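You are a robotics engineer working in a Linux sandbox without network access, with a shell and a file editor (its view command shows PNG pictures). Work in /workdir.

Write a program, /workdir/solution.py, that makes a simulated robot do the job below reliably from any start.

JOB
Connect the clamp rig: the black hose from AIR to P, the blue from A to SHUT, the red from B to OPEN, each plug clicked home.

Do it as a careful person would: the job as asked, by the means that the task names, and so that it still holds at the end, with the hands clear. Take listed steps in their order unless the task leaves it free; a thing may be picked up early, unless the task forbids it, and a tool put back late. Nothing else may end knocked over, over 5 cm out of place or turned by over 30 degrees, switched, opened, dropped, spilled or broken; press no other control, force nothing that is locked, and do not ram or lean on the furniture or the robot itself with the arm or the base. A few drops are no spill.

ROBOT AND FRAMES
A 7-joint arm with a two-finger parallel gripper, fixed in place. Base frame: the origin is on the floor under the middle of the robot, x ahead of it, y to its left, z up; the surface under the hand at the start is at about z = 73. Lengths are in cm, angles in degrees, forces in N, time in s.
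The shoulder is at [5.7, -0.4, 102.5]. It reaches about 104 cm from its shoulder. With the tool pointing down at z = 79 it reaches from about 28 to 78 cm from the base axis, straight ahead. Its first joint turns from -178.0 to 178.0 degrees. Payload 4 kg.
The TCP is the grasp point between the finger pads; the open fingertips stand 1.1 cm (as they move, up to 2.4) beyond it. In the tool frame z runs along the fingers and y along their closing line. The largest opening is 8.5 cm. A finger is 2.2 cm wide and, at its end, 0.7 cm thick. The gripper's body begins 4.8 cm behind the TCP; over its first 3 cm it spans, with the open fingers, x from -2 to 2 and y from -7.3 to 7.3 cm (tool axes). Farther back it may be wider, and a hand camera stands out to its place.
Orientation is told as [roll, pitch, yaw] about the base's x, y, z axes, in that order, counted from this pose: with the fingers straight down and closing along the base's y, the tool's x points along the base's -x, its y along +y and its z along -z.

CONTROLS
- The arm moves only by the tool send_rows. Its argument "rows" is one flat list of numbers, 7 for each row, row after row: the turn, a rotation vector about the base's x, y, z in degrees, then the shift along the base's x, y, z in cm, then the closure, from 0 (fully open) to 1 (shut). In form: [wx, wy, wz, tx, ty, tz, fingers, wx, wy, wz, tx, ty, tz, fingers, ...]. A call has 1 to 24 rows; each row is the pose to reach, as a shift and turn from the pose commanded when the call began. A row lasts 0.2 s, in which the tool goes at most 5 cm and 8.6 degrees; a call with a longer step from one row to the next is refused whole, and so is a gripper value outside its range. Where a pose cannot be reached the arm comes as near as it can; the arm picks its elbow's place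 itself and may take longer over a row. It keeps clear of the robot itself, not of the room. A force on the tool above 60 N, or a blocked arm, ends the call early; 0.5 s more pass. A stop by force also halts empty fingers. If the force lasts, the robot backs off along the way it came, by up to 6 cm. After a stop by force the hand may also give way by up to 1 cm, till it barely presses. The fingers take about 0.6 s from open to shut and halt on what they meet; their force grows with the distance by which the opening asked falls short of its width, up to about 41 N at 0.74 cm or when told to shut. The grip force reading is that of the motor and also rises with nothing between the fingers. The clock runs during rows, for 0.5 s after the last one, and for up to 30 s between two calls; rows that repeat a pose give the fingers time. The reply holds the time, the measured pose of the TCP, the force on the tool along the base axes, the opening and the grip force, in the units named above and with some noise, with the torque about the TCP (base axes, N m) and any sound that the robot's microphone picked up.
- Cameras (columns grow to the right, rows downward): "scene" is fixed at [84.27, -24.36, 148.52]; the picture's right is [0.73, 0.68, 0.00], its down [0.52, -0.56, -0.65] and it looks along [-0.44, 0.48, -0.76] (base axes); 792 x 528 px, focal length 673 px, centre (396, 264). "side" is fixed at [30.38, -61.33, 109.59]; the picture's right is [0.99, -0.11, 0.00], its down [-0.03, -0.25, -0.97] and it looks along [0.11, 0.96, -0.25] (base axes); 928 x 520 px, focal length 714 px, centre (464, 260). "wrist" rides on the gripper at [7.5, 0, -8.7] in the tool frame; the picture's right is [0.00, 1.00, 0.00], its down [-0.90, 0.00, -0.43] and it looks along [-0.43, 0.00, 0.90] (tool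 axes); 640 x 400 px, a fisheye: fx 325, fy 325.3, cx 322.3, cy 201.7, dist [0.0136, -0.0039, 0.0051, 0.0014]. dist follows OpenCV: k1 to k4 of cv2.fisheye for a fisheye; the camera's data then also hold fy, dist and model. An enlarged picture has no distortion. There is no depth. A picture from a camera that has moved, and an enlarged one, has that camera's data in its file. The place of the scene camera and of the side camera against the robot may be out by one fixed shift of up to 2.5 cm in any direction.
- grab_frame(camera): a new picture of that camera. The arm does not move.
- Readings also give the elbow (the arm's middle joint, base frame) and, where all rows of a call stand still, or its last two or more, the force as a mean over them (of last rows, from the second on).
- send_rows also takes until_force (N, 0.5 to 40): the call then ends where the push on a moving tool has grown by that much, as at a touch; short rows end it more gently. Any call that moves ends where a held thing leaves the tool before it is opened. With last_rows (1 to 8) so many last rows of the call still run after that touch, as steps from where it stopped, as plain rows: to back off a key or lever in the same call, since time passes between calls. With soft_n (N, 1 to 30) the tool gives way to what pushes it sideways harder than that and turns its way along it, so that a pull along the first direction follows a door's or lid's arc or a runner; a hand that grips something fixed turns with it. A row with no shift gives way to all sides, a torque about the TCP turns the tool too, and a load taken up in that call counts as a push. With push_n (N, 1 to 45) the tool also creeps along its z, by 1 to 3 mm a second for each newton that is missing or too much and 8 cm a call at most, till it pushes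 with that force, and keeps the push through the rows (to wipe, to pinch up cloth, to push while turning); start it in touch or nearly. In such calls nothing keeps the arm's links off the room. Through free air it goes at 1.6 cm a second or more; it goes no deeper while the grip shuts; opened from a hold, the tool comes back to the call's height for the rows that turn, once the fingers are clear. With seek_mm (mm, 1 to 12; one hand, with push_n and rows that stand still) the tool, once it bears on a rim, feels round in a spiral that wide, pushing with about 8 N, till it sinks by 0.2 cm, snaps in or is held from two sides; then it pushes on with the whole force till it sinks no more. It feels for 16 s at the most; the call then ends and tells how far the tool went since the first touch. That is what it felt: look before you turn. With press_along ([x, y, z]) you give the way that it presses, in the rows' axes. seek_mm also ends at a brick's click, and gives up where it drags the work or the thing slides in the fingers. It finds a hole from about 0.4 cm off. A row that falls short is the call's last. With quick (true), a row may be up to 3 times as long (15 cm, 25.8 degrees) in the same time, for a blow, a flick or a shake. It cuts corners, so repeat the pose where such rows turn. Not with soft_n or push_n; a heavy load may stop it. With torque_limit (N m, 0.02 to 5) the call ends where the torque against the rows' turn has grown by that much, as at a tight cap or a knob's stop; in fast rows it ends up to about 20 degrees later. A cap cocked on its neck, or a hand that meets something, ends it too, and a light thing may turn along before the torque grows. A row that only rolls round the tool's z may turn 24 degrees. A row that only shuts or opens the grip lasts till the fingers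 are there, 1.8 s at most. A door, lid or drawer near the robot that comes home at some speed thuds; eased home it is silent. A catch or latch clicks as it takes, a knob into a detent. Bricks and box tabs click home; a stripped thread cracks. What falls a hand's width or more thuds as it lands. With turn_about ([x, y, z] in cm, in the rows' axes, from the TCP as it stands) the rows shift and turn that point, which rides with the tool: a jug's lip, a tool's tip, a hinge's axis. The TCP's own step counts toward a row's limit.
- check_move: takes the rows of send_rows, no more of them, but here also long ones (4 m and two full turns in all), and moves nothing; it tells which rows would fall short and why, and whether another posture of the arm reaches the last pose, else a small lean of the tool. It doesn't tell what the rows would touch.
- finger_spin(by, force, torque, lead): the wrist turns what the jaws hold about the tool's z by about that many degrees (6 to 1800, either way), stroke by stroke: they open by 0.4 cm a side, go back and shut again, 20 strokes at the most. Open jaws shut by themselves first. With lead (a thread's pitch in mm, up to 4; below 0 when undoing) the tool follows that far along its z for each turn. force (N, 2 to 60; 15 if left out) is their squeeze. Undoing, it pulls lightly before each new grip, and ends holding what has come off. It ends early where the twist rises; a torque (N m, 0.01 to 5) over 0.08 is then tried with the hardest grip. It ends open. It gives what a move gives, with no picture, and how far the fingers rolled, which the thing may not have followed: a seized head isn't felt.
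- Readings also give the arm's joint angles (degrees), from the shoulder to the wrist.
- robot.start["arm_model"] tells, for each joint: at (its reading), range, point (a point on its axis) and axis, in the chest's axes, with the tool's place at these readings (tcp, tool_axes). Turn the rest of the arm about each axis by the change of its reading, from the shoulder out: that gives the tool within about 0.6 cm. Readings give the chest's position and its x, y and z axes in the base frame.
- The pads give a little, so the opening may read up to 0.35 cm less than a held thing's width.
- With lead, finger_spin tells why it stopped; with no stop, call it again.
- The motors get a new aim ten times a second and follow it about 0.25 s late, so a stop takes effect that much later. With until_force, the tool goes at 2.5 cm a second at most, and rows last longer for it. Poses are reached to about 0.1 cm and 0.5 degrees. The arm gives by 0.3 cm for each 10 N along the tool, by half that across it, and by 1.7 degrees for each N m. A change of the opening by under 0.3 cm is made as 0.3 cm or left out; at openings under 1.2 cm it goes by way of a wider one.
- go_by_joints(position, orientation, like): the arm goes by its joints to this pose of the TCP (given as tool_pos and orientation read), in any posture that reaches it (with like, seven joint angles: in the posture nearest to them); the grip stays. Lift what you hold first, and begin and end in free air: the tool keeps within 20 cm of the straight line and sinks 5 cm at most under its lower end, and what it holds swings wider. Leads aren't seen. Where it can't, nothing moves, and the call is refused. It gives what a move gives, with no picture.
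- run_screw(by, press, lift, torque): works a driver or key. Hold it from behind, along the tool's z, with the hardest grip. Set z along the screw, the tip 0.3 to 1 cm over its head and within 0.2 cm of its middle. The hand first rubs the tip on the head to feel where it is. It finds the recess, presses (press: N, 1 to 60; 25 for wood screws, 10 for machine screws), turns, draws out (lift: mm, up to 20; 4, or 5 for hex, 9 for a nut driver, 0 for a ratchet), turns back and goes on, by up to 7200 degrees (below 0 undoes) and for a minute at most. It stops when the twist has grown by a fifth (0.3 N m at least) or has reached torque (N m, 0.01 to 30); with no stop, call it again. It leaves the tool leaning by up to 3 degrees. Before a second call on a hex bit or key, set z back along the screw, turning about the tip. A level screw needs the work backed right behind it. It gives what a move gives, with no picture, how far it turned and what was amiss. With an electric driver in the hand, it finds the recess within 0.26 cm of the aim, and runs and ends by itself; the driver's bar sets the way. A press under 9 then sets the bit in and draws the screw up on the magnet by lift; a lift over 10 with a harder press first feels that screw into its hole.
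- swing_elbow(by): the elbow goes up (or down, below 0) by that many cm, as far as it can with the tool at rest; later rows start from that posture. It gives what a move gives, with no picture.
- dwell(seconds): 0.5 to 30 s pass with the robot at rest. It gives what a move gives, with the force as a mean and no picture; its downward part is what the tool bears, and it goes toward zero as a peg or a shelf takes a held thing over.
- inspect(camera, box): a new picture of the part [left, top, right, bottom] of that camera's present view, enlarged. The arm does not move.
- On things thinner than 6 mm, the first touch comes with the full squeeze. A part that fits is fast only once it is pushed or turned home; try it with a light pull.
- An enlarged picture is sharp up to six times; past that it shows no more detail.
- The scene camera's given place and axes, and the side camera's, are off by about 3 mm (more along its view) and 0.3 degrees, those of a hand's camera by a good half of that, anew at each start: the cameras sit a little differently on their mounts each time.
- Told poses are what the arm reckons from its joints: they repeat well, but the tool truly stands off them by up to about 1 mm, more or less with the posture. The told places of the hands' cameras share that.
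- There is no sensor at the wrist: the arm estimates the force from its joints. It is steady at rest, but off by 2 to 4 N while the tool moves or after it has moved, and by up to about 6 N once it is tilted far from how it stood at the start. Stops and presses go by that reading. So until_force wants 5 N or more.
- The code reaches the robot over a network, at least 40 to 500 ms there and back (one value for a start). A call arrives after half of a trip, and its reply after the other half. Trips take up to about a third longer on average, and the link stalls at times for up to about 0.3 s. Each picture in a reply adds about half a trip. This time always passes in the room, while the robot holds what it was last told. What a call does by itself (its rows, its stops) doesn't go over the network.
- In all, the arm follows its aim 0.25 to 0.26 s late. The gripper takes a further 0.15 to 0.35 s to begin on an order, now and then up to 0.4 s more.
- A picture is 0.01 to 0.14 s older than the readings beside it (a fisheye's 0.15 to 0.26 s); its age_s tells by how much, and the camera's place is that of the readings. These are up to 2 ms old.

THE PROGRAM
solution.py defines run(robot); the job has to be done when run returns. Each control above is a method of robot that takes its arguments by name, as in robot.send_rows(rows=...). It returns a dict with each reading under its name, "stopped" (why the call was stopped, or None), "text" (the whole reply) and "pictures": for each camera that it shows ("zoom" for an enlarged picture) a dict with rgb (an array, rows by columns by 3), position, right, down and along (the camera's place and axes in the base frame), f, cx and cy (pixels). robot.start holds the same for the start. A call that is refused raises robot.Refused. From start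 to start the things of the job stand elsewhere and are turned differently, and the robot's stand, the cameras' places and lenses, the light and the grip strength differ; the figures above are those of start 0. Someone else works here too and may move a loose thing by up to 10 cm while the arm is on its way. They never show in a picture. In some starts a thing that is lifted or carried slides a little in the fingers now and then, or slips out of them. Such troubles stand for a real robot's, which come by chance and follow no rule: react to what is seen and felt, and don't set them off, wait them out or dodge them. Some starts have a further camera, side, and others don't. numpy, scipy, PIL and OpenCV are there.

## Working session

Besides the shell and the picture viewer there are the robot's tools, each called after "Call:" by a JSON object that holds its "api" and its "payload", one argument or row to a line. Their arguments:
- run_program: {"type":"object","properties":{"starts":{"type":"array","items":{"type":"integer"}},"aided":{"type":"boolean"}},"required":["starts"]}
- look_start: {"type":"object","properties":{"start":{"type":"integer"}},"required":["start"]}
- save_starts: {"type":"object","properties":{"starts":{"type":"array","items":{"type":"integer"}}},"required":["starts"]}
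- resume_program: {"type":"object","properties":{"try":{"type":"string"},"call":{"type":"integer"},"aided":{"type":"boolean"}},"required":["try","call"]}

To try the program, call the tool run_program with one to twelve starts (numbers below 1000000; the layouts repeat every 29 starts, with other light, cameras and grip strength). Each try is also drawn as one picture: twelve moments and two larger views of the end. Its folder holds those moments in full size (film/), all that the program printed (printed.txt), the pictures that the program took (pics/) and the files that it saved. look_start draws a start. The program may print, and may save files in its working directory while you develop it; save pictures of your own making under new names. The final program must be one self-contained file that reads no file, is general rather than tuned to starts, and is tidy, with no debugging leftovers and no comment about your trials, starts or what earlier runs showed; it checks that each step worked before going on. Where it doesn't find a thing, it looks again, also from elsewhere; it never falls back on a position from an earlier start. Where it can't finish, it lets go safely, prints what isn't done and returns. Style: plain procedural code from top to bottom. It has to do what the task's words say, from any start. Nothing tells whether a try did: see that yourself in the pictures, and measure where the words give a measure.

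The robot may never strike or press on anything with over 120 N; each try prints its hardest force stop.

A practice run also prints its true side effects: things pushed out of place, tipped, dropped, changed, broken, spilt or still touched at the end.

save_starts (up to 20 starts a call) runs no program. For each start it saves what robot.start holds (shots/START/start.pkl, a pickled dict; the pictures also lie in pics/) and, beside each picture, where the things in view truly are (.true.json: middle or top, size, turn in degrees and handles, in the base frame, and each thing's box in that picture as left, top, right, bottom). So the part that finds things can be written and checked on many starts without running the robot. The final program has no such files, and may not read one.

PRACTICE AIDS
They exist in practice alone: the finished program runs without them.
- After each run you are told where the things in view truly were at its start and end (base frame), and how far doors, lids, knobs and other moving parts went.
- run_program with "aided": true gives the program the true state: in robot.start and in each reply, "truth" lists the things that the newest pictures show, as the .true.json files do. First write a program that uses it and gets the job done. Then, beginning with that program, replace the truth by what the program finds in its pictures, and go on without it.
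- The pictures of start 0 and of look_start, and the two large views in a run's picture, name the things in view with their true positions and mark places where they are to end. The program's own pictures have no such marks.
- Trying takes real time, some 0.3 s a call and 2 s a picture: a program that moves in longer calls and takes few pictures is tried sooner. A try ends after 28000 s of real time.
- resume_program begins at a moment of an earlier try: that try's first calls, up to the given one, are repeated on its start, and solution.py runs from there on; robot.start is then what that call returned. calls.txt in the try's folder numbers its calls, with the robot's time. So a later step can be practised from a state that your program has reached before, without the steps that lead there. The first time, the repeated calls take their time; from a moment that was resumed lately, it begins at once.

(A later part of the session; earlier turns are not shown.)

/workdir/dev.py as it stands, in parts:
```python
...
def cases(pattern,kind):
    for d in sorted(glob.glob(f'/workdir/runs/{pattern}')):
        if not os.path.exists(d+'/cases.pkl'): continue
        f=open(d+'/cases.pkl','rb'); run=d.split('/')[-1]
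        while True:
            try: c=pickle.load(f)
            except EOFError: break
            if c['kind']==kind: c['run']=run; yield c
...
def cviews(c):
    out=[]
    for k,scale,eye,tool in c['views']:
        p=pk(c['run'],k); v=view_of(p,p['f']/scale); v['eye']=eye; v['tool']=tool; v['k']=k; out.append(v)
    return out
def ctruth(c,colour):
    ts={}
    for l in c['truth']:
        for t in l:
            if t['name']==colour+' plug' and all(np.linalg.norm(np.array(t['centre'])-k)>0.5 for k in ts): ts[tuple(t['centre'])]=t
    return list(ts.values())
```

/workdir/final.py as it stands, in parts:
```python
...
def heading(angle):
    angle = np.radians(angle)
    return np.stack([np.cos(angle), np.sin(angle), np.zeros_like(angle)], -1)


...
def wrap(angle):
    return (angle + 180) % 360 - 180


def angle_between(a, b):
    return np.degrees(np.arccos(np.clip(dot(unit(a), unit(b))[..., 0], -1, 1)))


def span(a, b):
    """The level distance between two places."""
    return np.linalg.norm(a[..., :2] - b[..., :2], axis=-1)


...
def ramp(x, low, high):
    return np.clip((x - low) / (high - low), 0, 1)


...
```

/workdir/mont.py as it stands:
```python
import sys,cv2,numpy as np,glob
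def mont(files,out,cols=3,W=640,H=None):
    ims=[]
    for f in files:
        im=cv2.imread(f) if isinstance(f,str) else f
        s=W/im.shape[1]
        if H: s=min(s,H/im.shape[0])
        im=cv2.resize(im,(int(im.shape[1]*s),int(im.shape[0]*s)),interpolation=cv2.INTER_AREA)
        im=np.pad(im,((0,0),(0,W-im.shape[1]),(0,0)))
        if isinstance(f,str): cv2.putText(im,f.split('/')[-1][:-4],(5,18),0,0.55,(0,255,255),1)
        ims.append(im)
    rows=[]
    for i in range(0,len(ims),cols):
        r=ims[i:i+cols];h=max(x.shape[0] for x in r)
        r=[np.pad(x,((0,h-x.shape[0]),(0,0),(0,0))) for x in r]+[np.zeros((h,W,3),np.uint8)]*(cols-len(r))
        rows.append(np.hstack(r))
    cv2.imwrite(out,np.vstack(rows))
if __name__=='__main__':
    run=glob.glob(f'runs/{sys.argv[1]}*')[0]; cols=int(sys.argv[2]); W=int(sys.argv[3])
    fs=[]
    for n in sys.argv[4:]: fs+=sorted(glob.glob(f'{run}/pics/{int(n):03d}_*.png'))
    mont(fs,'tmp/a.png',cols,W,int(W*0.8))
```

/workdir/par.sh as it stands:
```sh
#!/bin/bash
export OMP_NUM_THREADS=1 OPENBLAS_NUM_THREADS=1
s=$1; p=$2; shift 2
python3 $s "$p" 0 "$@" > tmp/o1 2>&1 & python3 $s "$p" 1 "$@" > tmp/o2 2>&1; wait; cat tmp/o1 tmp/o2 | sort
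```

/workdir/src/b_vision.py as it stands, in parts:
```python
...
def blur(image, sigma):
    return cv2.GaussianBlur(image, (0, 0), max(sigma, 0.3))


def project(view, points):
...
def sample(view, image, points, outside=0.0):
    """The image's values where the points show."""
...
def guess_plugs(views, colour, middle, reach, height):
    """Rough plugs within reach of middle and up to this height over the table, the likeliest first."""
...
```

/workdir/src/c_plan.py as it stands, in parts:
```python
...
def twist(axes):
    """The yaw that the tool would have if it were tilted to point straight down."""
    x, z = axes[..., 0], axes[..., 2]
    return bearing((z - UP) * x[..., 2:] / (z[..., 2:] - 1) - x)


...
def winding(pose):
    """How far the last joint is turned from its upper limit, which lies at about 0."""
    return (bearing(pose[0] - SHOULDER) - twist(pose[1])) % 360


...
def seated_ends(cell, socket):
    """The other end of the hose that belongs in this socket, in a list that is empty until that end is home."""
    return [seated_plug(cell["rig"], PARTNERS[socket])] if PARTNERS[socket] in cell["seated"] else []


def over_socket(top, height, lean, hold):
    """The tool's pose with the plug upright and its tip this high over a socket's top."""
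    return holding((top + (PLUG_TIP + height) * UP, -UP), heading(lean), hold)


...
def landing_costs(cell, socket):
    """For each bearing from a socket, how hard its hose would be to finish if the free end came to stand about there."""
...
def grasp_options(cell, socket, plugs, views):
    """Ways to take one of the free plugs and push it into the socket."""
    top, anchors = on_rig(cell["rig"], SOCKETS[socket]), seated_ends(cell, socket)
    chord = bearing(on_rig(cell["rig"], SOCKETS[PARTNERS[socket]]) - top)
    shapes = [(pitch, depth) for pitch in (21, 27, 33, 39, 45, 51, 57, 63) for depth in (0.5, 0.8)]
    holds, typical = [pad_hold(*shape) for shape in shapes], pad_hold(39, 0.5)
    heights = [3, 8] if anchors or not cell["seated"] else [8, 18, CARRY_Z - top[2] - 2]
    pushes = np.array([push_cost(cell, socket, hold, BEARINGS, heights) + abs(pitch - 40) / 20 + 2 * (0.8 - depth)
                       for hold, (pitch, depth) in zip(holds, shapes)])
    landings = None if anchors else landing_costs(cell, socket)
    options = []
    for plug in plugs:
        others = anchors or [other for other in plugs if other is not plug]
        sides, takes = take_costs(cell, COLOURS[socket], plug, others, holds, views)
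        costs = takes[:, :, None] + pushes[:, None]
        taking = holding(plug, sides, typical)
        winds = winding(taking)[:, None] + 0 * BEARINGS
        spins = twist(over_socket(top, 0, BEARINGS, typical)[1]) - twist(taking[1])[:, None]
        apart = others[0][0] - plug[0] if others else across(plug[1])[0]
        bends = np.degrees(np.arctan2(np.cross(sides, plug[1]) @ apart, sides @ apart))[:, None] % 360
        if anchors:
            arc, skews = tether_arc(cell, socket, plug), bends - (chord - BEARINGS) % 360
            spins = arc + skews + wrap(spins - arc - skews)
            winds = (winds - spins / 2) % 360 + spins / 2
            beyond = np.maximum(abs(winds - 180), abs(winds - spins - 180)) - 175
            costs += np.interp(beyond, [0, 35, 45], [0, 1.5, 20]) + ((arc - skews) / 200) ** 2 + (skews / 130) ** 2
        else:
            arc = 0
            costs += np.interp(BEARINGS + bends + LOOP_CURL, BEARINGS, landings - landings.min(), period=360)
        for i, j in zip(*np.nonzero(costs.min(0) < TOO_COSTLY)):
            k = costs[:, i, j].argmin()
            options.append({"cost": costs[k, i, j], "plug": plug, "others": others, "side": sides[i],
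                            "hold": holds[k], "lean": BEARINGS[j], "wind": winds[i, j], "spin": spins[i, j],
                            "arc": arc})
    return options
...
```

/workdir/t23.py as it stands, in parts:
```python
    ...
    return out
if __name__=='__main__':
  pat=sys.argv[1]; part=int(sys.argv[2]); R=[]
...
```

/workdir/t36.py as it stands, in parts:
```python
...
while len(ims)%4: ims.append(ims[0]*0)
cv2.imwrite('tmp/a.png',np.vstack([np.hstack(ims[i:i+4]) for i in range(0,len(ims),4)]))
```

```bash
cd /workdir; cat runs/021_start104/log.txt | cut -c1-260 | head -60; cat t28.py; cat t31.py
```

```text
[8 p4 15s] fit_rig [ 44.41  -2.24  73.15 297.56] [([44.3, -2.6, 76.6], -63.0)]
[8 p4 15s] check_rig (array([ 44.46,  -2.2 ,  73.18, 297.64]), 0.71)
[15 p7 23s] wall (90, 58.6)
[22 p10 32s] find black [4.12, 4.12, 4.11, 4.04, 4.04, 4.04] 
      [47.14 20.73 73.69] y-120 t92 loc[-19.3  12.9   0.7] | true [47.1, 20.4, 73.7] y-73.0 t92 
      [45.17 17.27 73.64] y-119 t90 loc[-17.2   9.6   0.6] | true [45.2, 17.0, 73.7] y-119.0 t90
[33 p11 61s] take True cost 3.2 [-0.78  0.    2.03] a39.0 s0.0 side[-0. -0.  1.] L-28 w238 spin-60 arc0 near [(4.12, 0.19)] width 1.4 41.6 q[  95   59   52  120   34   19 -124] | true [47.1, 20.4, 73.7] y-73.0 t92
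[38 p12 72s]   held [-0.89 -0.33  2.04] a42.6 s0.3 m9.2 [39.45  6.23 86.73] y174 t3 | true [39.2, 6.3, 86.7] y98.0 t3
[42 p14 77s]   socket [39.37  5.86 79.09] [ 0.28 -0.37  0.09] loc [-9.52 -0.72  6.09] m0.64
[43 p15 77s]   held [-0.89 -0.34  2.05] a42.8 s0.2 m8.7 [39.04  6.16 82.38] y180 t0 | true [38.7, 6.2, 82.3] y98.0 t0
[49 p15 86s]   push True [-3.0, 1.1, 2.3] [(0.61, 5.3), (0.68, 10.0), (0.83, 15.0), (1.24, 12.6), (1.23, 7.5)] [-2.7, -0.8, 7.5] q[-37  43 -13 121 -42  46 -27]
[52 p15 91s] == connect AIR True cpu 7
[59 p18 104s] check_rig (array([ 44.46,  -2.26,  73.03, 297.39]), 0.7) AIR 5.1 z0.03 xy0.06;
[66 p21 113s] find black [3.29, 1.3, 0.93, 0.93, 0.89, 0.84] 
      [31.97  9.41 75.22] y-60 t7 loc[-16.1  -5.7   2.5] | true [32.0, 9.1, 75.2] y87.0 t6
[67 p21 118s] JOINTS None [12.0, 3.2, -24.4, 110.6, 1.7, 66.6, 51.0] [35. 20.  0. 80.  0. 80. 64.]
[75 p22 132s] take True cost 4.2 [-0.45  0.    1.96] a39.0 s0.0 side[-0.9  0.5  0.1] L-68 w116 spin142 arc111 near [(4.48, 0.32)] width 1.4 41.9 q[ 42  40 -17 115  37  63   1] | true [32.0, 9.1, 75.2] y87.0 t6
[79 p23 141s]   held [-0.62 -0.32  2.17] a39.3 s1.7 m8.3 [39.03 -2.33 86.68] y64 t2 | true [38.8, -2.1, 86.7] y-133.0 t2
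[79 p23 141s]   line_up 235.0 from 230.0
[83 p25 146s]   socket [39.   -2.6  79.04] [ 0.33 -0.35  0.04] loc [-2.18 -4.97  6.04] m0.67
[84 p26 146s]   held [-0.61 -0.33  2.16] a39.3 s1.5 m8.0 [38.58 -2.35 82.39] y-116 t0 | true [38.3, -2.1, 82.3] y-128.0 t0
[86 p26 150s] STOP out of reach [37.63, -4.31, 83.77] [-3.5, 3.4, 1.9] [-60.9, 124.4, -152.3, 137.5, 80.9, 117.5, 175.5]
[89 p26 152s] STOP out of reach [37.68, -4.34, 83.5] [-4.2, 2.7, 2.3] [-60.8, 124.4, -151.7, 137.9, 81.6, 117.6, 175.4]
[92 p26 155s] STOP out of reach [37.76, -3.87, 83.14] [-2.3, 2.1, 3.0] [-60.7, 124.3, -150.3, 138.4, 82.3, 117.0, 175.4]
[94 p26 157s] STOP stopped in row 1: the arm was blocked (upper arm on something outside); the commanded pose [37.76, -3.45, 82.89] [-4.4, 3.4, 0.9] [-60.8, 124.2, -148.9, 138.6, 82.6, 116.1, 175.1]
[98 p26 160s] STOP out of reach [37.8, -3.77, 82.83] [-6.3, 3.4, 10.3] [-60.7, 124.3, -149.3, 139.0, 83.2, 116.7, 175.2]
[98 p26 160s]   push False [-3.4, 2.4, 2.0] [(-0.96, 1.9), (-0.79, 2.5), (-0.69, 2.3), (-0.69, 2.3), (-0.38, 2.5), (-0.33, 3.0), (-0.33, 3.0), (-0.08, 7.5), (-0.08, 0.9), (-0.07, 1.3), (-0.06, 6.1), (-0.02, 10.2), (-0.02, 10.3)] [-6.3, 3.4, 10.3] q[ -61  124 -
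[100 p27 163s]   held [-0.61 -0.33  2.1 ] a48.3 s-0.5 m8.5 [38.97 -2.09 85.54] y162 t11 | true [38.7, -1.9, 85.5] y-132.0 t12
[103 p28 167s] STOP out of reach [37.33, -4.22, 88.04] [-2.7, 1.5, 1.9] [-61.3, 124.6, -161.1, 135.0, 74.1, 115.2, 175.8]
[104 p29 167s]   socket [39.05 -2.55 78.95] [ 0.38 -0.3  -0.05] loc [-2.21 -4.9   5.95] m0.71
[105 p30 167s]   held [-0.62 -0.34  2.12] a48.5 s-0.7 m9.2 [38.78 -2.82 86.77] y-153 t2 | true [38.5, -2.6, 86.7] y-131.0 t2
[106 p30 170s] STOP stopped in row 2: the arm was blocked (upper arm on something outside); the commanded pose [37.5, -4.34, 88.01] [-1.7, 1.0, 2.1] [-61.2, 124.5, -161.2, 135.0, 74.3, 115.4, 175.8]
[107 p30 171s] STOP stopped in row 3: the arm was blocked (upper arm on something outside); the commanded pose [37.53, -4.92, 88.0] [-1.5, 2.5, 1.9] [-60.1, 124.6, -163.5, 135.3, 74.4, 117.5, 175.4]
[110 p30 173s] STOP out of reach [37.55, -4.8, 87.73] [-2.8, 2.2, 3.2] [-60.0, 124.6, -163.2, 136.1, 75.1, 117.5, 175.1]
[113 p30 176s] STOP out of reach [37.57, -4.8, 87.54] [-1.1, 2.2, 2.5] [-60.0, 124.6, -163.0, 136.6, 75.5, 117.6, 175.4]
[115 p30 178s] STOP out of reach [37.59, -4.75, 87.35] [-2.6, 3.1, 1.2] [-60.0, 124.6, -162.6, 137.0, 75.8, 117.7, 174.9]
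[116 p30 179s] STOP stopped in row 1: the arm was blocked (upper arm on something outside); the commanded pose [37.59, -4.35, 87.22] [-2.4, 2.2, 2.2] [-60.3, 124.5, -161.3, 137.2, 76.1, 116.7, 175.2]
[119 p30 182s] STOP out of reach [37.72, -4.44, 87.02] [-1.3, 2.1, 3.7] [-60.3, 124.5, -161.0, 137.6, 76.8, 116.8, 175.8]
[119 p30 182s]   push False [-1.7, 1.0, 2.1] [(-5.6, 1.9), (-5.49, 2.6), (-5.36, 2.7), (-5.33, 3.2), (-5.24, 2.9), (-5.14, 2.3), (-5.14, 2.5), (-4.95, 1.2), (-4.95, 1.2), (-4.82, 2.2), (-4.73, 2.1), (-4.62, 3.7), (-4.62, 3.7)] [-1.3, 2.1, 3.7] q[ -60  124 -161
[121 p31 184s]   held [-0.61 -0.33  2.1 ] a48.6 s-0.5 m9.2 [39.01 -2.98 90.43] y-162 t5 | true [38.8, -2.8, 90.4] y-132.0 t5
[124 p32 188s] STOP out of reach [37.34, -4.09, 88.05] [-1.4, 0.8, 2.6] [-61.9, 124.5, -160.4, 135.0, 74.1, 114.4, 175.6]
[125 p33 188s]   socket [38.97 -2.64 79.03] [ 0.3  -0.39  0.03] loc [-2.16 -5.02  6.03] m0.70
[126 p34 188s]   held [-0.61 -0.34  2.12] a48.6 s-0.5 m8.9 [38.74 -2.73 86.81] y-161 t1 | true [38.5, -2.5, 86.8] y-132.0 t2
[127 p34 191s] STOP out of reach [37.44, -4.13, 87.99] [-2.7, 0.3, 3.2] [-61.8, 124.5, -160.2, 135.1, 74.4, 114.4, 175.7]
[128 p34 192s] STOP stopped in row 2: the arm was blocked (upper arm on something outside); the commanded pose [37.49, -4.24, 87.98] [-3.6, -0.1, 2.0] [-61.8, 124.5, -160.4, 135.1, 74.4, 114.6, 175.7]
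[130 p34 194s] STOP stopped in row 1: the arm was blocked (upper arm on something outside); the commanded pose [37.59, -4.89, 87.9] [-4.5, 0.5, 2.3] [-60.3, 124.5, -163.2, 135.7, 74.8, 117.2, 175.4]
[133 p34 196s] STOP out of reach [37.59, -4.82, 87.66] [-1.6, 1.7, 4.5] [-60.3, 124.5, -162.8, 136.4, 75.3, 117.3, 175.1]
[136 p34 199s] STOP out of reach [37.64, -4.86, 87.47] [-2.7, 1.8, 1.2] [-60.3, 124.5, -162.6, 136.8, 75.8, 117.4, 175.5]
[138 p34 201s] STOP out of reach [37.6, -4.79, 87.3] [-3.2, 2.3, 1.4] [-60.2, 124.5, -162.3, 137.1, 76.0, 117.5, 175.0]
[139 p34 202s] STOP stopped in row 1: the arm was blocked (upper arm on something outside); the commanded pose [37.65, -4.49, 87.23] [-3.1, 2.9, -0.5] [-60.3, 124.5, -161.3, 137.3, 76.3, 116.7, 175.0]
[140 p34 203s]   push False [-2.7, 0.3, 3.2] [(-5.5, 2.0), (-5.53, 1.8), (-5.42, 2.3), (-5.37, 2.7), (-5.17, 4.5), (-5.18, 4.5), (-5.09, 2.5), (-5.0, 1.2), (-4.99, 1.2), (-4.82, 1.4), (-4.82, 1.4), (-4.75, -0.5), (-4.63, 0.0)] [-1.9, 1.6, 0.0] q[ -60  124 -161
[142 p35 206s]   held [-0.61 -0.33  2.1 ] a48.6 s-0.5 m9.1 [39.11 -3.2  90.65] y-161 t5 | true [38.9, -2.9, 90.6] y-133.0 t5
[143 p35 208s] STOP stopped in row 5: the arm was blocked (upper arm on something outside); the commanded pose [37.3, -3.96, 88.4] [-3.7, 2.1, 1.7] [-62.0, 124.5, -160.4, 134.4, 73.3, 113.8, 175.7]
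[149 p35 225s] put_down
[149 p35 225s] == connect P False cpu 18
[156 p38 241s] check_rig (array([ 44.46,  -2.23,  72.96, 297.5 ]), 0.69) AIR 5.2 z-0.02 xy0.05;
[163 p41 250s] find black [4.78, 4.78, 2.95, 1.24, 0.99, 0.97] 
      [34.18  6.36 76.34] y-118 t15 loc[-12.4  -5.1   3.6] | true [34.2, 6.1, 76.4] y92.0 t17
[164 p41 256s] JOINTS None [-32.4, 2.5, -26.2, 111.4, 1.1, 66.3, -77.4] [ -7.  20.   0.  80.   0.  80. -94.]
[170 p42 266s] STOP stopped in row 8: the force on the tool changed by as much as was asked; the commanded pos [34.14, 4.57, 78.0] [-4.7, -2.2, 2.1] [-60.4, 54.0, -33.7, 135.1, -43.5, 21.2, -4.8]
from dev import *
pat=sys.argv[1]; part=int(sys.argv[2])
for n,c in enumerate(cases(pat,'wide')):
    if n%2!=part: continue
    vs=cviews(c); col=c['colour']; ts=ctruth(c,col); t0=time.time()
    gs=guess_plugs(vs,col,c['middle'],64,2.5); tried=[]
    for p in gs:
        if 20<span(p[0],SHOULDER)<80 and all(span(p[0],o)>8 for o in tried): tried.append(p[0])
    print(c['run'],'p%03d'%vs[0]['k'],col,[round(float(min([span(p,np.array(t['centre'])) for t in ts],default=-1)),1) for p in tried],[t['centre'][2] for t in ts],f'{time.time()-t0:.1f}s')
from dev import *
import dev
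pat=sys.argv[1]; part=int(sys.argv[2])
runs=sorted(glob.glob('runs/'+pat))
for n,d in enumerate(runs):
    if n%2!=part: continue
    run=d.split('/')[-1]
    seated=[t for c in cases(run,'seated') for l in c['truth'] for t in l if 'plug' in t['name'] and t.get('tilt',0)<3 and 80.0<t['centre'][2]<80.8]
    held={c['views'][0][0]:c for c in cases(run,'held')}
    for c in cases(run,'socket'):
        ts=[t['centre'] for t in seated if span(np.array(t['centre']),c['top'])<1]
        if not ts: continue
        true=np.median(ts,0); true[2]=79.0 if true[2]<80.4 else 79.6
        h=held.get(c['views'][-1][0]) or held[c['views'][-1][0]+1]; p,R=h['views'][0][3]; hold=h['found'][0]; q=p+R@(hold[0]+0.25*hold[1])
        tq=[t for t in h['truth'][[k for k in range(len(h['truth']))][0]] if 0]
        cand=[np.array(t['centre']) for l in h['truth'] for t in l if t['name']==h['colour']+' plug']; tq=min(cand,key=lambda t:np.linalg.norm(t-q))
        est,m=c['found']
        if len(sys.argv)>3: est,m=fit_socket(cviews(c),c['top'])
        e=(est-true)-(q-tq); sight=unit(at_height(est-c['views'][-1][2],0))
        print(f"{np.degrees(np.arctan2(hold[1][0],hold[1][2])):3.0f} along{e@sight:+.2f} side{e@np.cross(UP,sight):+.2f} z{(est-true)[2]:+.2f} plugz{(q-tq)[2]:+.2f} prior{(est-c['top'])@sight:+.2f} {(est-c['top'])@np.cross(UP,sight):+.2f} plugal{(q-tq)@sight:+.2f} m{m:.2f}",run,c['views'][-1][0],'***' if np.hypot(*e[:2])>0.25 else '')
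```

```bash
cd /workdir; cp -r src src_021; python3 - <<'E'
import re
p='src/c_plan.py'; s=open(p).read()
s=s.replace("""    landings = None if anchors else landing_costs(cell, socket)
    options = []
""","""    pushing = over_socket(top, 0, BEARINGS, typical)
    landings = None if anchors else landing_costs(cell, socket)
    options = []
""")
s=s.replace("""        spins = twist(over_socket(top, 0, BEARINGS, typical)[1]) - twist(taking[1])[:, None]
""","""        spins = twist(pushing[1]) - twist(taking[1])[:, None]
""")
s=s.replace("""            winds = (winds - spins / 2) % 360 + spins / 2
            beyond = np.maximum(abs(winds - 180), abs(winds - spins - 180)) - 175
            costs += np.interp(beyond, [0, 35, 45], [0, 1.5, 20]) + ((arc - skews) / 200) ** 2 + (skews / 130) ** 2
""","""            ends = winds - spins + wrap(winding(pushing) - winds + spins)
            wound = np.maximum(abs(winds - 180), abs(ends - 180))
            costs += np.interp(wound, [160, 172, 180], [0, 1.5, 20]) + ((arc - skews) / 200) ** 2 + (skews / 130) ** 2
""")
open(p,'w').write(s)
E
cat > t41.py <<'E'
from dev import *
import dev
pat=sys.argv[1]; part=int(sys.argv[2])
old={}
exec(compile(''.join(open(f).read() for f in sorted(glob.glob('/workdir/src_021/[a-y]_*.py'))),'old','exec'),old)
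for n,c in enumerate(cases(pat,'find')):
    if n%2!=part or not c['found']: continue
    socket=[s for s in COLOURS if s not in c['seated']][0]
    cell={'rig':c['rig'],'seated':c['seated'],'wall':(UP,np.inf),'failed':[]}
    if not seated_ends(cell,socket): continue
    out=[]
    for f in (old['grasp_options'],grasp_options):
        o=f(cell,socket,c['found'],[])
        if o:
            b=min(o,key=lambda x:x['cost']); out.append((b['cost'],f"n{len(o):4d} c{b['cost']:.1f} w{b['wind']:4.0f} sp{b['spin']:4.0f} arc{b['arc']:4.0f} L{wrap(b['lean']-c['rig'][3]):4.0f}"))
        else: out.append((99,'none'))
    print(f"{out[1][0]-out[0][0]:05.1f}",c['run'],socket,c['views'][0][0],out[0][1],'|',out[1][1])
E
./par.sh t41.py "0[12][1569]_*" > tmp/t41.txt; wc -l tmp/t41.txt; tail -30 tmp/t41.txt
```

```text
129 tmp/t41.txt
000.0 021_start105 OPEN 94 n 185 c3.6 w 284 sp  48 arc 171 L   4 | n 185 c3.6 w 284 sp  48 arc 171 L   4
000.0 021_start105 P 29 n 167 c2.1 w  69 sp  10 arc  41 L-146 | n  97 c2.1 w  69 sp  10 arc  41 L-146
000.0 021_start105 SHUT 69 n  42 c6.0 w 291 sp 177 arc 248 L 144 | n  42 c6.0 w 291 sp 177 arc 248 L 144
000.0 021_start106 OPEN 170 n  77 c7.1 w 299 sp  58 arc 215 L   1 | n  59 c7.1 w 299 sp  58 arc 215 L   1
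000.0 021_start106 P 106 n 451 c0.9 w 333 sp  74 arc  54 L   1 | n 294 c0.9 w 333 sp  74 arc  54 L   1
000.0 021_start107 OPEN 69 n 173 c3.4 w 280 sp 157 arc 178 L 114 | n 173 c3.4 w 280 sp 157 arc 178 L 114
000.0 021_start107 P 19 n 213 c1.9 w 259 sp  38 arc  46 L  44 | n 175 c1.9 w 259 sp  38 arc  46 L  44
000.0 021_start107 SHUT 44 n 166 c2.5 w 278 sp 177 arc 207 L 144 | n 166 c2.5 w 278 sp 177 arc 207 L 144
000.0 021_start108 OPEN 69 n  63 c5.7 w 318 sp  60 arc 169 L -12 | n  49 c5.7 w 318 sp  60 arc 169 L -12
000.0 021_start108 SHUT 44 n  84 c5.2 w 312 sp 229 arc 190 L 168 | n  63 c5.2 w 312 sp 229 arc 190 L 168
000.0 021_start109 OPEN 69 n  90 c6.1 w 257 sp  77 arc 153 L  91 | n  90 c6.1 w 257 sp  77 arc 153 L  91
000.0 021_start109 P 19 n 271 c0.8 w 119 sp  42 arc  61 L-129 | n 204 c0.8 w 119 sp  42 arc  61 L-129
000.0 021_start109 SHUT 44 n  22 c7.2 w 282 sp 147 arc 207 L 151 | n  22 c7.2 w 282 sp 147 arc 207 L 151
000.0 021_start110 OPEN 72 n  96 c5.0 w 299 sp 197 arc 225 L 123 | n  90 c5.0 w 299 sp 197 arc 225 L 123
000.0 021_start110 P 22 n 373 c1.1 w 324 sp  84 arc  65 L   3 | n 227 c1.1 w 324 sp  84 arc  65 L   3
000.0 021_start110 SHUT 47 n 160 c2.8 w 277 sp 195 arc 217 L 143 | n 160 c2.8 w 277 sp 195 arc 217 L 143
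000.0 021_start19 OPEN 102 n  72 c8.0 w 301 sp  49 arc 222 L  -9 | n  53 c8.0 w 301 sp  49 arc 222 L  -9
000.0 021_start19 P 22 n 417 c0.8 w 333 sp  74 arc  53 L   1 | n 262 c0.8 w 333 sp  74 arc  53 L   1
000.0 021_start19 SHUT 47 n  67 c6.4 w 307 sp 207 arc 257 L 151 | n  52 c6.4 w 307 sp 207 arc 257 L 151
000.1 015_start1 P 18 n 389 c0.5 w  91 sp  81 arc  68 L -93 | n 242 c0.6 w 295 sp  18 arc  68 L  -3
000.1 015_start1 SHUT 82 n  23 c4.7 w 341 sp  71 arc 163 L -13 | n  21 c4.8 w 341 sp  71 arc 163 L -13
000.1 016_start5 P 18 n 430 c0.6 w  81 sp  71 arc  61 L -95 | n 270 c0.6 w  91 sp  61 arc  61 L-115
000.1 019_start21 P 18 n 437 c0.5 w  73 sp  71 arc  50 L -93 | n 283 c0.6 w  73 sp  41 arc  50 L-123
000.1 021_start108 P 19 n 443 c0.5 w  87 sp  81 arc  71 L -92 | n 282 c0.5 w 321 sp  50 arc  71 L  -2
000.2 015_start6 P 18 n 421 c0.4 w  98 sp  90 arc  71 L -89 | n 261 c0.6 w 293 sp  19 arc  71 L   1
000.4 021_start104 P 19 n  46 c4.2 w 116 sp 142 arc 111 L -68 | n  31 c4.6 w 284 sp  98 arc 111 L  72
000.9 016_start9 P 32 n 179 c4.1 w  89 sp 120 arc 122 L -48 | n  88 c5.0 w 160 sp  92 arc 122 L-148
001.3 019_start20 P 18 n 183 c4.4 w 134 sp 160 arc 175 L -56 | n  67 c5.8 w 134 sp  80 arc 175 L-136
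001.4 021_start106 SHUT 131 n  65 c6.4 w   1 sp-102 arc -87 L 151 | n  18 c7.9 w  11 sp -92 arc -87 L 151
093.6 015_start17 P 24 n   4 c5.4 w  40 sp  64 arc 168 L -48 | none
```

```bash
cd /workdir; head -50 runs/021_start106/log.txt | cut -c1-220; ./par.sh t28.py "021_*"
```

```text
[2 p1 8s] JOINTS None [47.7, 37.8, 20.7, 60.7, -12.6, 83.6, -8.0] [ 38.  20.   0.  80.   0.  80. -16.]
[8 p4 13s] fit_rig [ 55.71  20.3   72.9  309.47] [([56.0, 20.1, 76.6], -51.0)]
[8 p4 13s] check_rig (array([ 55.69,  20.35,  72.86, 309.36]), 0.71)
[15 p7 20s] wall None
[22 p10 29s] find black [0.46, 0.29, 0.25, 0.2, 0.19, 0.12]
[22 p10 29s] wall None
[29 p13 38s] find black [1.0, 0.98, 0.92, 0.63, 0.59, 0.53]
[29 p13 38s] wall None
[36 p16 47s] find black [0.87, 0.86, 0.84, 0.77, 0.71, 0.54]
[43 p19 58s] find black [0.62, 0.02, 0.0, 0.0, 0.0, 0.0]
[50 p22 67s] find black [1.81, 0.98, 0.14, 0.0, 0.0, 0.0]
[57 p25 77s] find black [2.05, 0.14, 0.0, 0.0, 0.0, 0.0]
[64 p28 88s] find black [1.92, 0.95, 0.91, 0.7, 0.34, 0.0]
[64 p28 88s] relocate
[64 p28 88s] == connect AIR False cpu 15
[71 p31 99s] check_rig (array([ 55.72,  20.33,  72.96, 309.34]), 0.71)
[78 p34 105s] wall None
[85 p37 115s] find black [0.52, 0.37, 0.37, 0.34, 0.29, 0.16]
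[85 p37 115s] wall None
[92 p40 124s] find black [0.9, 0.88, 0.8, 0.77, 0.76, 0.76]
[92 p40 124s] wall None
[99 p43 135s] find black [0.38, 0.37, 0.31, 0.26, 0.19, 0.17]
[106 p46 146s] find black [0.56, 0.53, 0.0, 0.0, 0.0, 0.0]
[113 p49 157s] find black [2.04, 1.93, 1.02, 0.27, 0.0, 0.0]
[120 p52 167s] find black [0.15, 0.1, 0.0, 0.0, 0.0, 0.0]
[127 p55 176s] find black [1.87, 1.0, 0.97, 0.68, 0.29, 0.0]
[127 p55 176s] relocate
[127 p55 176s] == connect AIR False cpu 30
[134 p58 187s] check_rig (array([ 55.71,  20.32,  72.96, 309.36]), 0.71)
[141 p61 194s] wall None
[148 p64 202s] find black [0.39, 0.3, 0.24, 0.16, 0.12, 0.12]
[148 p64 202s] wall None
[155 p67 210s] find black [0.97, 0.93, 0.76, 0.76, 0.63, 0.47]
[155 p67 210s] wall None
[162 p70 219s] find black [0.88, 0.86, 0.86, 0.8, 0.71, 0.66]
[169 p73 230s] find black [0.86, 0.5, 0.32, 0.0, 0.0, 0.0]
[176 p76 239s] find black [1.76, 0.57, 0.39, 0.0, 0.0, 0.0]
[183 p79 249s] find black [2.12, 0.0, 0.0, 0.0, 0.0, 0.0]
[190 p82 258s] find black [1.25, 0.85, 0.76, 0.69, 0.41, 0.0]
[190 p82 258s] relocate
[190 p82 258s] == connect AIR False cpu 45
[197 p85 269s] check_rig (array([ 55.7 ,  20.34,  72.97, 309.35]), 0.71)
[204 p88 276s] wall None
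[211 p91 285s] find black [0.3, 0.26, 0.23, 0.18, 0.15, 0.13]
[211 p91 285s] wall None
[218 p94 294s] find black [0.91, 0.81, 0.8, 0.79, 0.78, 0.77]
[218 p94 294s] wall (134, 39.2)
[225 p97 304s] find black [4.27, 4.27, 4.27, 4.13, 4.13, 4.13] 
      [35.46 33.26 73.79] y-42 t91 loc[-22.8  -7.6   0.8] | true [35.7, 33.2, 73.7] y-42.0 t90 
      [32.31 36.16 74.02] y-34 t98 loc[-27.1  -8.2   1. ] | true [32.5, 36.1, 73.9] y-29.0 t98
021_start100 p005 black [0.2, 36.0, 57.7, 31.4, 35.0, 43.2, 80.3, 12.7, 67.3, 26.1, 91.6, 56.2, 38.1] [73.9, 73.7] 0.8s
021_start100 p030 blue [0.6] [73.9, 73.7] 0.3s
021_start100 p069 red [0.5, 14.4, 90.2, 7.4] [73.9, 73.7] 0.2s
021_start101 p005 black [0.4, 22.8, 76.0, 48.1, 86.7, 22.2, 57.6, 30.7, 65.5, 65.5] [73.9, 73.7] 0.7s
021_start101 p030 blue [0.6, 16.3, 8.0] [73.9, 73.7] 0.2s
021_start101 p055 red [0.5, 16.2, 7.4, 89.2] [73.9, 73.7] 0.2s
021_start102 p005 black [0.3, 39.7, 71.2, 87.0, 54.7, 13.9, 46.6, 89.1] [73.9, 73.7] 0.7s
021_start102 p015 black [0.0, 0.4, 39.0, 48.6, 73.7, 92.3, 77.8, 59.7, 16.1, 84.1, 21.3] [73.7, 73.7] 0.6s
021_start102 p025 black [0.1, 0.4, 46.3, 73.4, 91.5, 53.1, 79.6, 62.9, 16.8, 33.6] [73.9, 73.7] 0.7s
021_start102 p050 blue [0.5, 14.5] [73.9, 73.7] 0.2s
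021_start102 p075 red [0.6, 16.5, 10.0, 86.1] [73.9, 73.7] 0.3s
021_start103 p005 black [0.1, 38.5, 54.1, 30.6, 69.2, 76.4, 27.0, 87.9, 29.2, 85.6, 51.4, 24.1, 46.7] [73.9, 73.7] 0.7s
021_start103 p030 blue [0.7, 17.2, 9.3] [73.9, 73.7] 0.2s
021_start103 p055 red [0.6, 15.4, 81.1] [73.9, 73.7] 0.2s
021_start104 p005 black [0.4, 51.0, 26.8, 66.9, 73.9, 85.6, 80.6] [73.7, 73.7] 0.6s
021_start104 p050 blue [0.4, 8.9] [73.9, 73.7] 0.2s
021_start104 p060 blue [0.5] [73.8, 73.7] 0.2s
021_start104 p092 red [0.3] [73.8, 73.7] 0.2s
021_start104 p102 red [0.1, 3.5, 13.9] [73.9, 73.7] 0.2s
021_start105 p005 black [0.1, 32.5, 35.3, 25.6, 36.5, 54.5, 66.7, 25.6, 21.7, 82.6, 46.8, 30.3] [73.9, 73.7] 0.7s
021_start105 p015 black [0.1, 35.3, 32.5, 53.4, 37.2, 67.7, 27.4, 48.1, 83.8, 56.9, 64.2, 24.9] [73.9, 73.7] 0.6s
021_start105 p044 blue [0.7] [73.9, 73.7] 0.2s
021_start105 p055 blue [0.6, 0.3] [73.7, 73.7] 0.2s
021_start105 p080 red [0.5, 84.2] [73.9, 73.7] 0.2s
021_start106 p005 black [72.0, 64.0, 29.9, 22.8, 32.6, 38.9, 0.6, 49.8, 34.6, 63.5, 18.3] [73.9, 73.7] 0.6s
021_start106 p032 black [66.6, 30.3, 73.6, 32.6, 58.6, 23.0, 38.9, 46.9, 0.6, 34.6, 64.4, 18.5] [73.9, 73.7] 0.6s
021_start106 p059 black [72.7, 64.0, 29.9, 32.6, 23.0, 34.6, 42.1, 0.9, 50.6, 65.5, 18.2] [73.9, 73.7] 0.7s
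021_start106 p086 black [69.5, 29.9, 0.8, 23.1, 32.6, 42.5, 34.6, 58.9, 18.7, 78.2] [73.9, 73.7] 0.6s
021_start106 p117 blue [0.3] [73.9, 73.7] 0.2s
021_start106 p142 red [0.3, 79.8, 88.2, 15.8, 7.8] [73.7, 73.7] 0.2s
021_start106 p152 red [0.6, 0.7, 82.9, 88.1, 9.9] [73.7, 73.7] 0.2s
021_start107 p005 black [0.1, 35.4, 50.2, 81.9, 67.0, 87.2, 75.3, 33.4, 20.2] [73.9, 73.7] 0.6s
021_start107 p030 blue [0.5, 14.8] [73.9, 73.7] 0.2s
021_start107 p055 red [0.6, 9.5, 17.3] [73.9, 73.7] 0.2s
021_start108 p005 black [0.3, 28.4, 23.1, 59.6, 69.9, 30.2, 62.1, 38.8, 30.0, 34.3, 20.5] [73.9, 73.7] 0.6s
021_start108 p030 blue [0.2, 13.4] [73.9, 73.7] 0.2s
021_start108 p055 red [0.9, 16.3, 83.3, 8.1] [73.9, 73.7] 0.2s
021_start109 p005 black [0.4, 27.5, 32.6, 30.1, 40.1, 56.4, 64.6, 81.3, 54.2, 52.6, 33.5] [73.7, 73.8] 0.6s
021_start109 p030 blue [0.6, 17.6, 6.3] [73.9, 73.7] 0.2s
021_start109 p055 red [0.8, 16.3, 9.5] [73.9, 73.7] 0.2s
021_start110 p005 black [21.7, 0.1, 77.4, 32.1, 34.5, 51.9, 87.1, 91.8, 77.1, 59.8, 16.0, 45.2, 37.1] [73.9, 73.7] 0.7s
021_start110 p033 blue [0.4] [73.9, 73.8] 0.2s
021_start110 p058 red [0.7, 90.5, 98.6, 87.5, 82.2] [73.9, 73.7] 0.3s
021_start19 p005 black [68.0, 0.2, 68.0, 30.4, 59.7, 25.1, 44.3, 78.5, 18.8] [73.9, 73.7] 0.7s
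021_start19 p033 blue [0.3, 17.7, 7.8] [73.9, 73.7] 0.2s
021_start19 p058 red [0.3, 80.1, 84.5, 13.5] [73.7, 73.7] 0.2s
021_start19 p068 red [0.6, 82.8, 89.1, 9.4, 18.5] [73.7, 73.7] 0.2s
021_start19 p078 red [0.1, 1.0, 87.9, 14.9, 92.1, 8.5] [73.7, 73.7] 0.2s
021_start19 p088 red [0.3, 0.1, 81.1, 84.8, 14.1, 8.4] [73.7, 73.7] 0.2s
```

```bash
cd /workdir; cat > t42.py <<'E'
from dev import *
run=sys.argv[1]
c=next(cases(run,'wide')); vs=cviews(c); col=c['colour']; ts=ctruth(c,col)
gs=guess_plugs(vs,col,c['middle'],64,2.5); tried=[]
for p in gs:
    if 20<span(p[0],SHOULDER)<80 and all(span(p[0],o)>8 for o in tried): tried.append(p[0])
ims=[]
for v in vs:
    im=cv2.cvtColor(v['rgb'].astype(np.uint8),cv2.COLOR_RGB2BGR)
    for i,p in enumerate(tried):
        q=project(v,p).astype(int); cv2.circle(im,tuple(q.tolist()),10,(0,255,255),1); cv2.putText(im,str(i),(int(q[0])+10,int(q[1])),0,0.5,(0,255,255),1)
    for t in ts:
        q=project(v,np.array(t['centre'])).astype(int); cv2.circle(im,tuple(q.tolist()),14,(0,0,255),1)
    ims.append(im)
ims.append(cv2.cvtColor((np.dstack([vs[1]['black']]*3)*255).astype(np.uint8),cv2.COLOR_RGB2BGR))
cv2.imwrite('tmp/a.png',np.vstack([np.hstack(ims[:2]),np.hstack(ims[2:])]))
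E
python3 t42.py 021_start106
```

```text
(no output)
```

View /workdir/tmp/a.png

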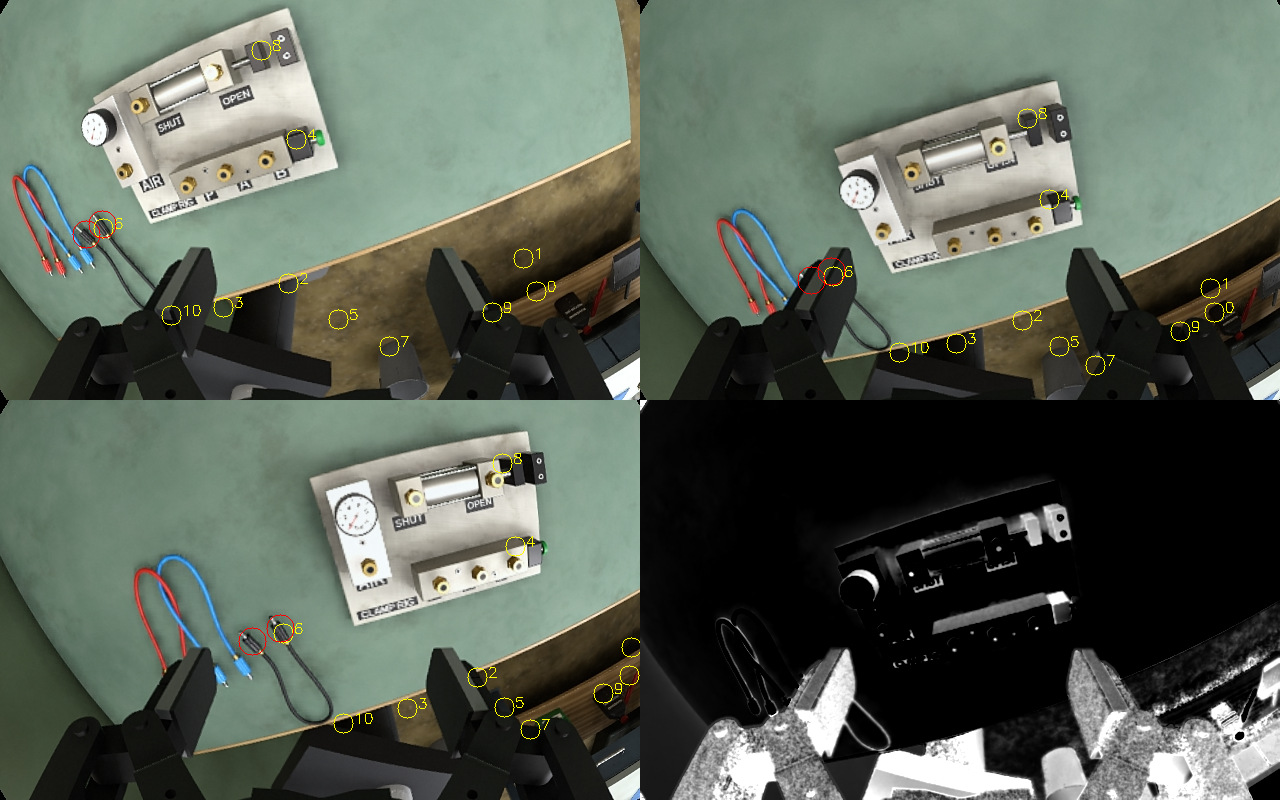

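```bash
cd /workdir; cat > t43.py <<'E'
from dev import *
pat=sys.argv[1]; part=int(sys.argv[2])
def keep_to_table(view, colour, rig):
    table = np.nanmedian(sample(view, view["rgb"], rig[:3] + 19 * heading(BEARINGS), np.nan), 0)
    rgb = blur(view["rgb"], 1.5)
    alike = (angle_between(rgb, table) < 4.5) & (rgb.sum(-1) > 0.5 * table.sum())
    mask = ramp(blur(alike.astype(np.float32), 2 * view["scale"]), 0.1, 0.3)
    view[colour] = view[colour] * mask
    return mask
def ranks(vs,c,col,ts):
    gs=guess_plugs(vs,col,c['middle'],64,2.5); tried=[]
    for p in gs:
        if 20<span(p[0],SHOULDER)<80 and all(span(p[0],o)>8 for o in tried): tried.append(p[0])
    d=[float(min([span(p,np.array(t['centre'])) for t in ts],default=-1)) for p in tried]
    return next((i for i,x in enumerate(d) if x<7),99),len(d)
if __name__=='__main__':
  for n,c in enumerate(cases(pat,'wide')):
    if n%2!=part: continue
    col=c['colour']; ts=ctruth(c,col)
    a=ranks(cviews(c),c,col,ts); vs=cviews(c); ms=[keep_to_table(v,col,c['rig']) for v in vs]; b=ranks(vs,c,col,ts)
    print(b[0],a[0],c['run'],'p%03d'%vs[0]['k'],col,a,b)
    if c['run']=='021_start106' and vs[0]['k']==5: cv2.imwrite('tmp/a.png',np.hstack([(v['rgb']*(0.2+0.8*m[...,None]))[...,::-1] for v,m in zip(vs,ms)]))
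E
./par.sh t43.py "0[12][1569]_*" > tmp/t43.txt; wc -l tmp/t43.txt; grep -v "^0 0" tmp/t43.txt
```

```text
184 tmp/t43.txt
0 2 021_start106 p086 black (2, 10) (0, 13)
0 6 021_start106 p005 black (6, 11) (0, 13)
1 1 015_start17 p034 blue (1, 4) (1, 4)
1 1 019_start19 p005 black (1, 9) (1, 12)
1 1 019_start23 p005 black (1, 11) (1, 13)
1 1 021_start110 p005 black (1, 13) (1, 13)
1 1 021_start19 p005 black (1, 9) (1, 12)
1 7 021_start106 p059 black (7, 11) (1, 13)
1 8 021_start106 p032 black (8, 12) (1, 12)
[ WARN:0@75.116] global loadsave.cpp:1063 imwrite_ Unsupported depth image for selected encoder is fallbacked to CV_8U.
```

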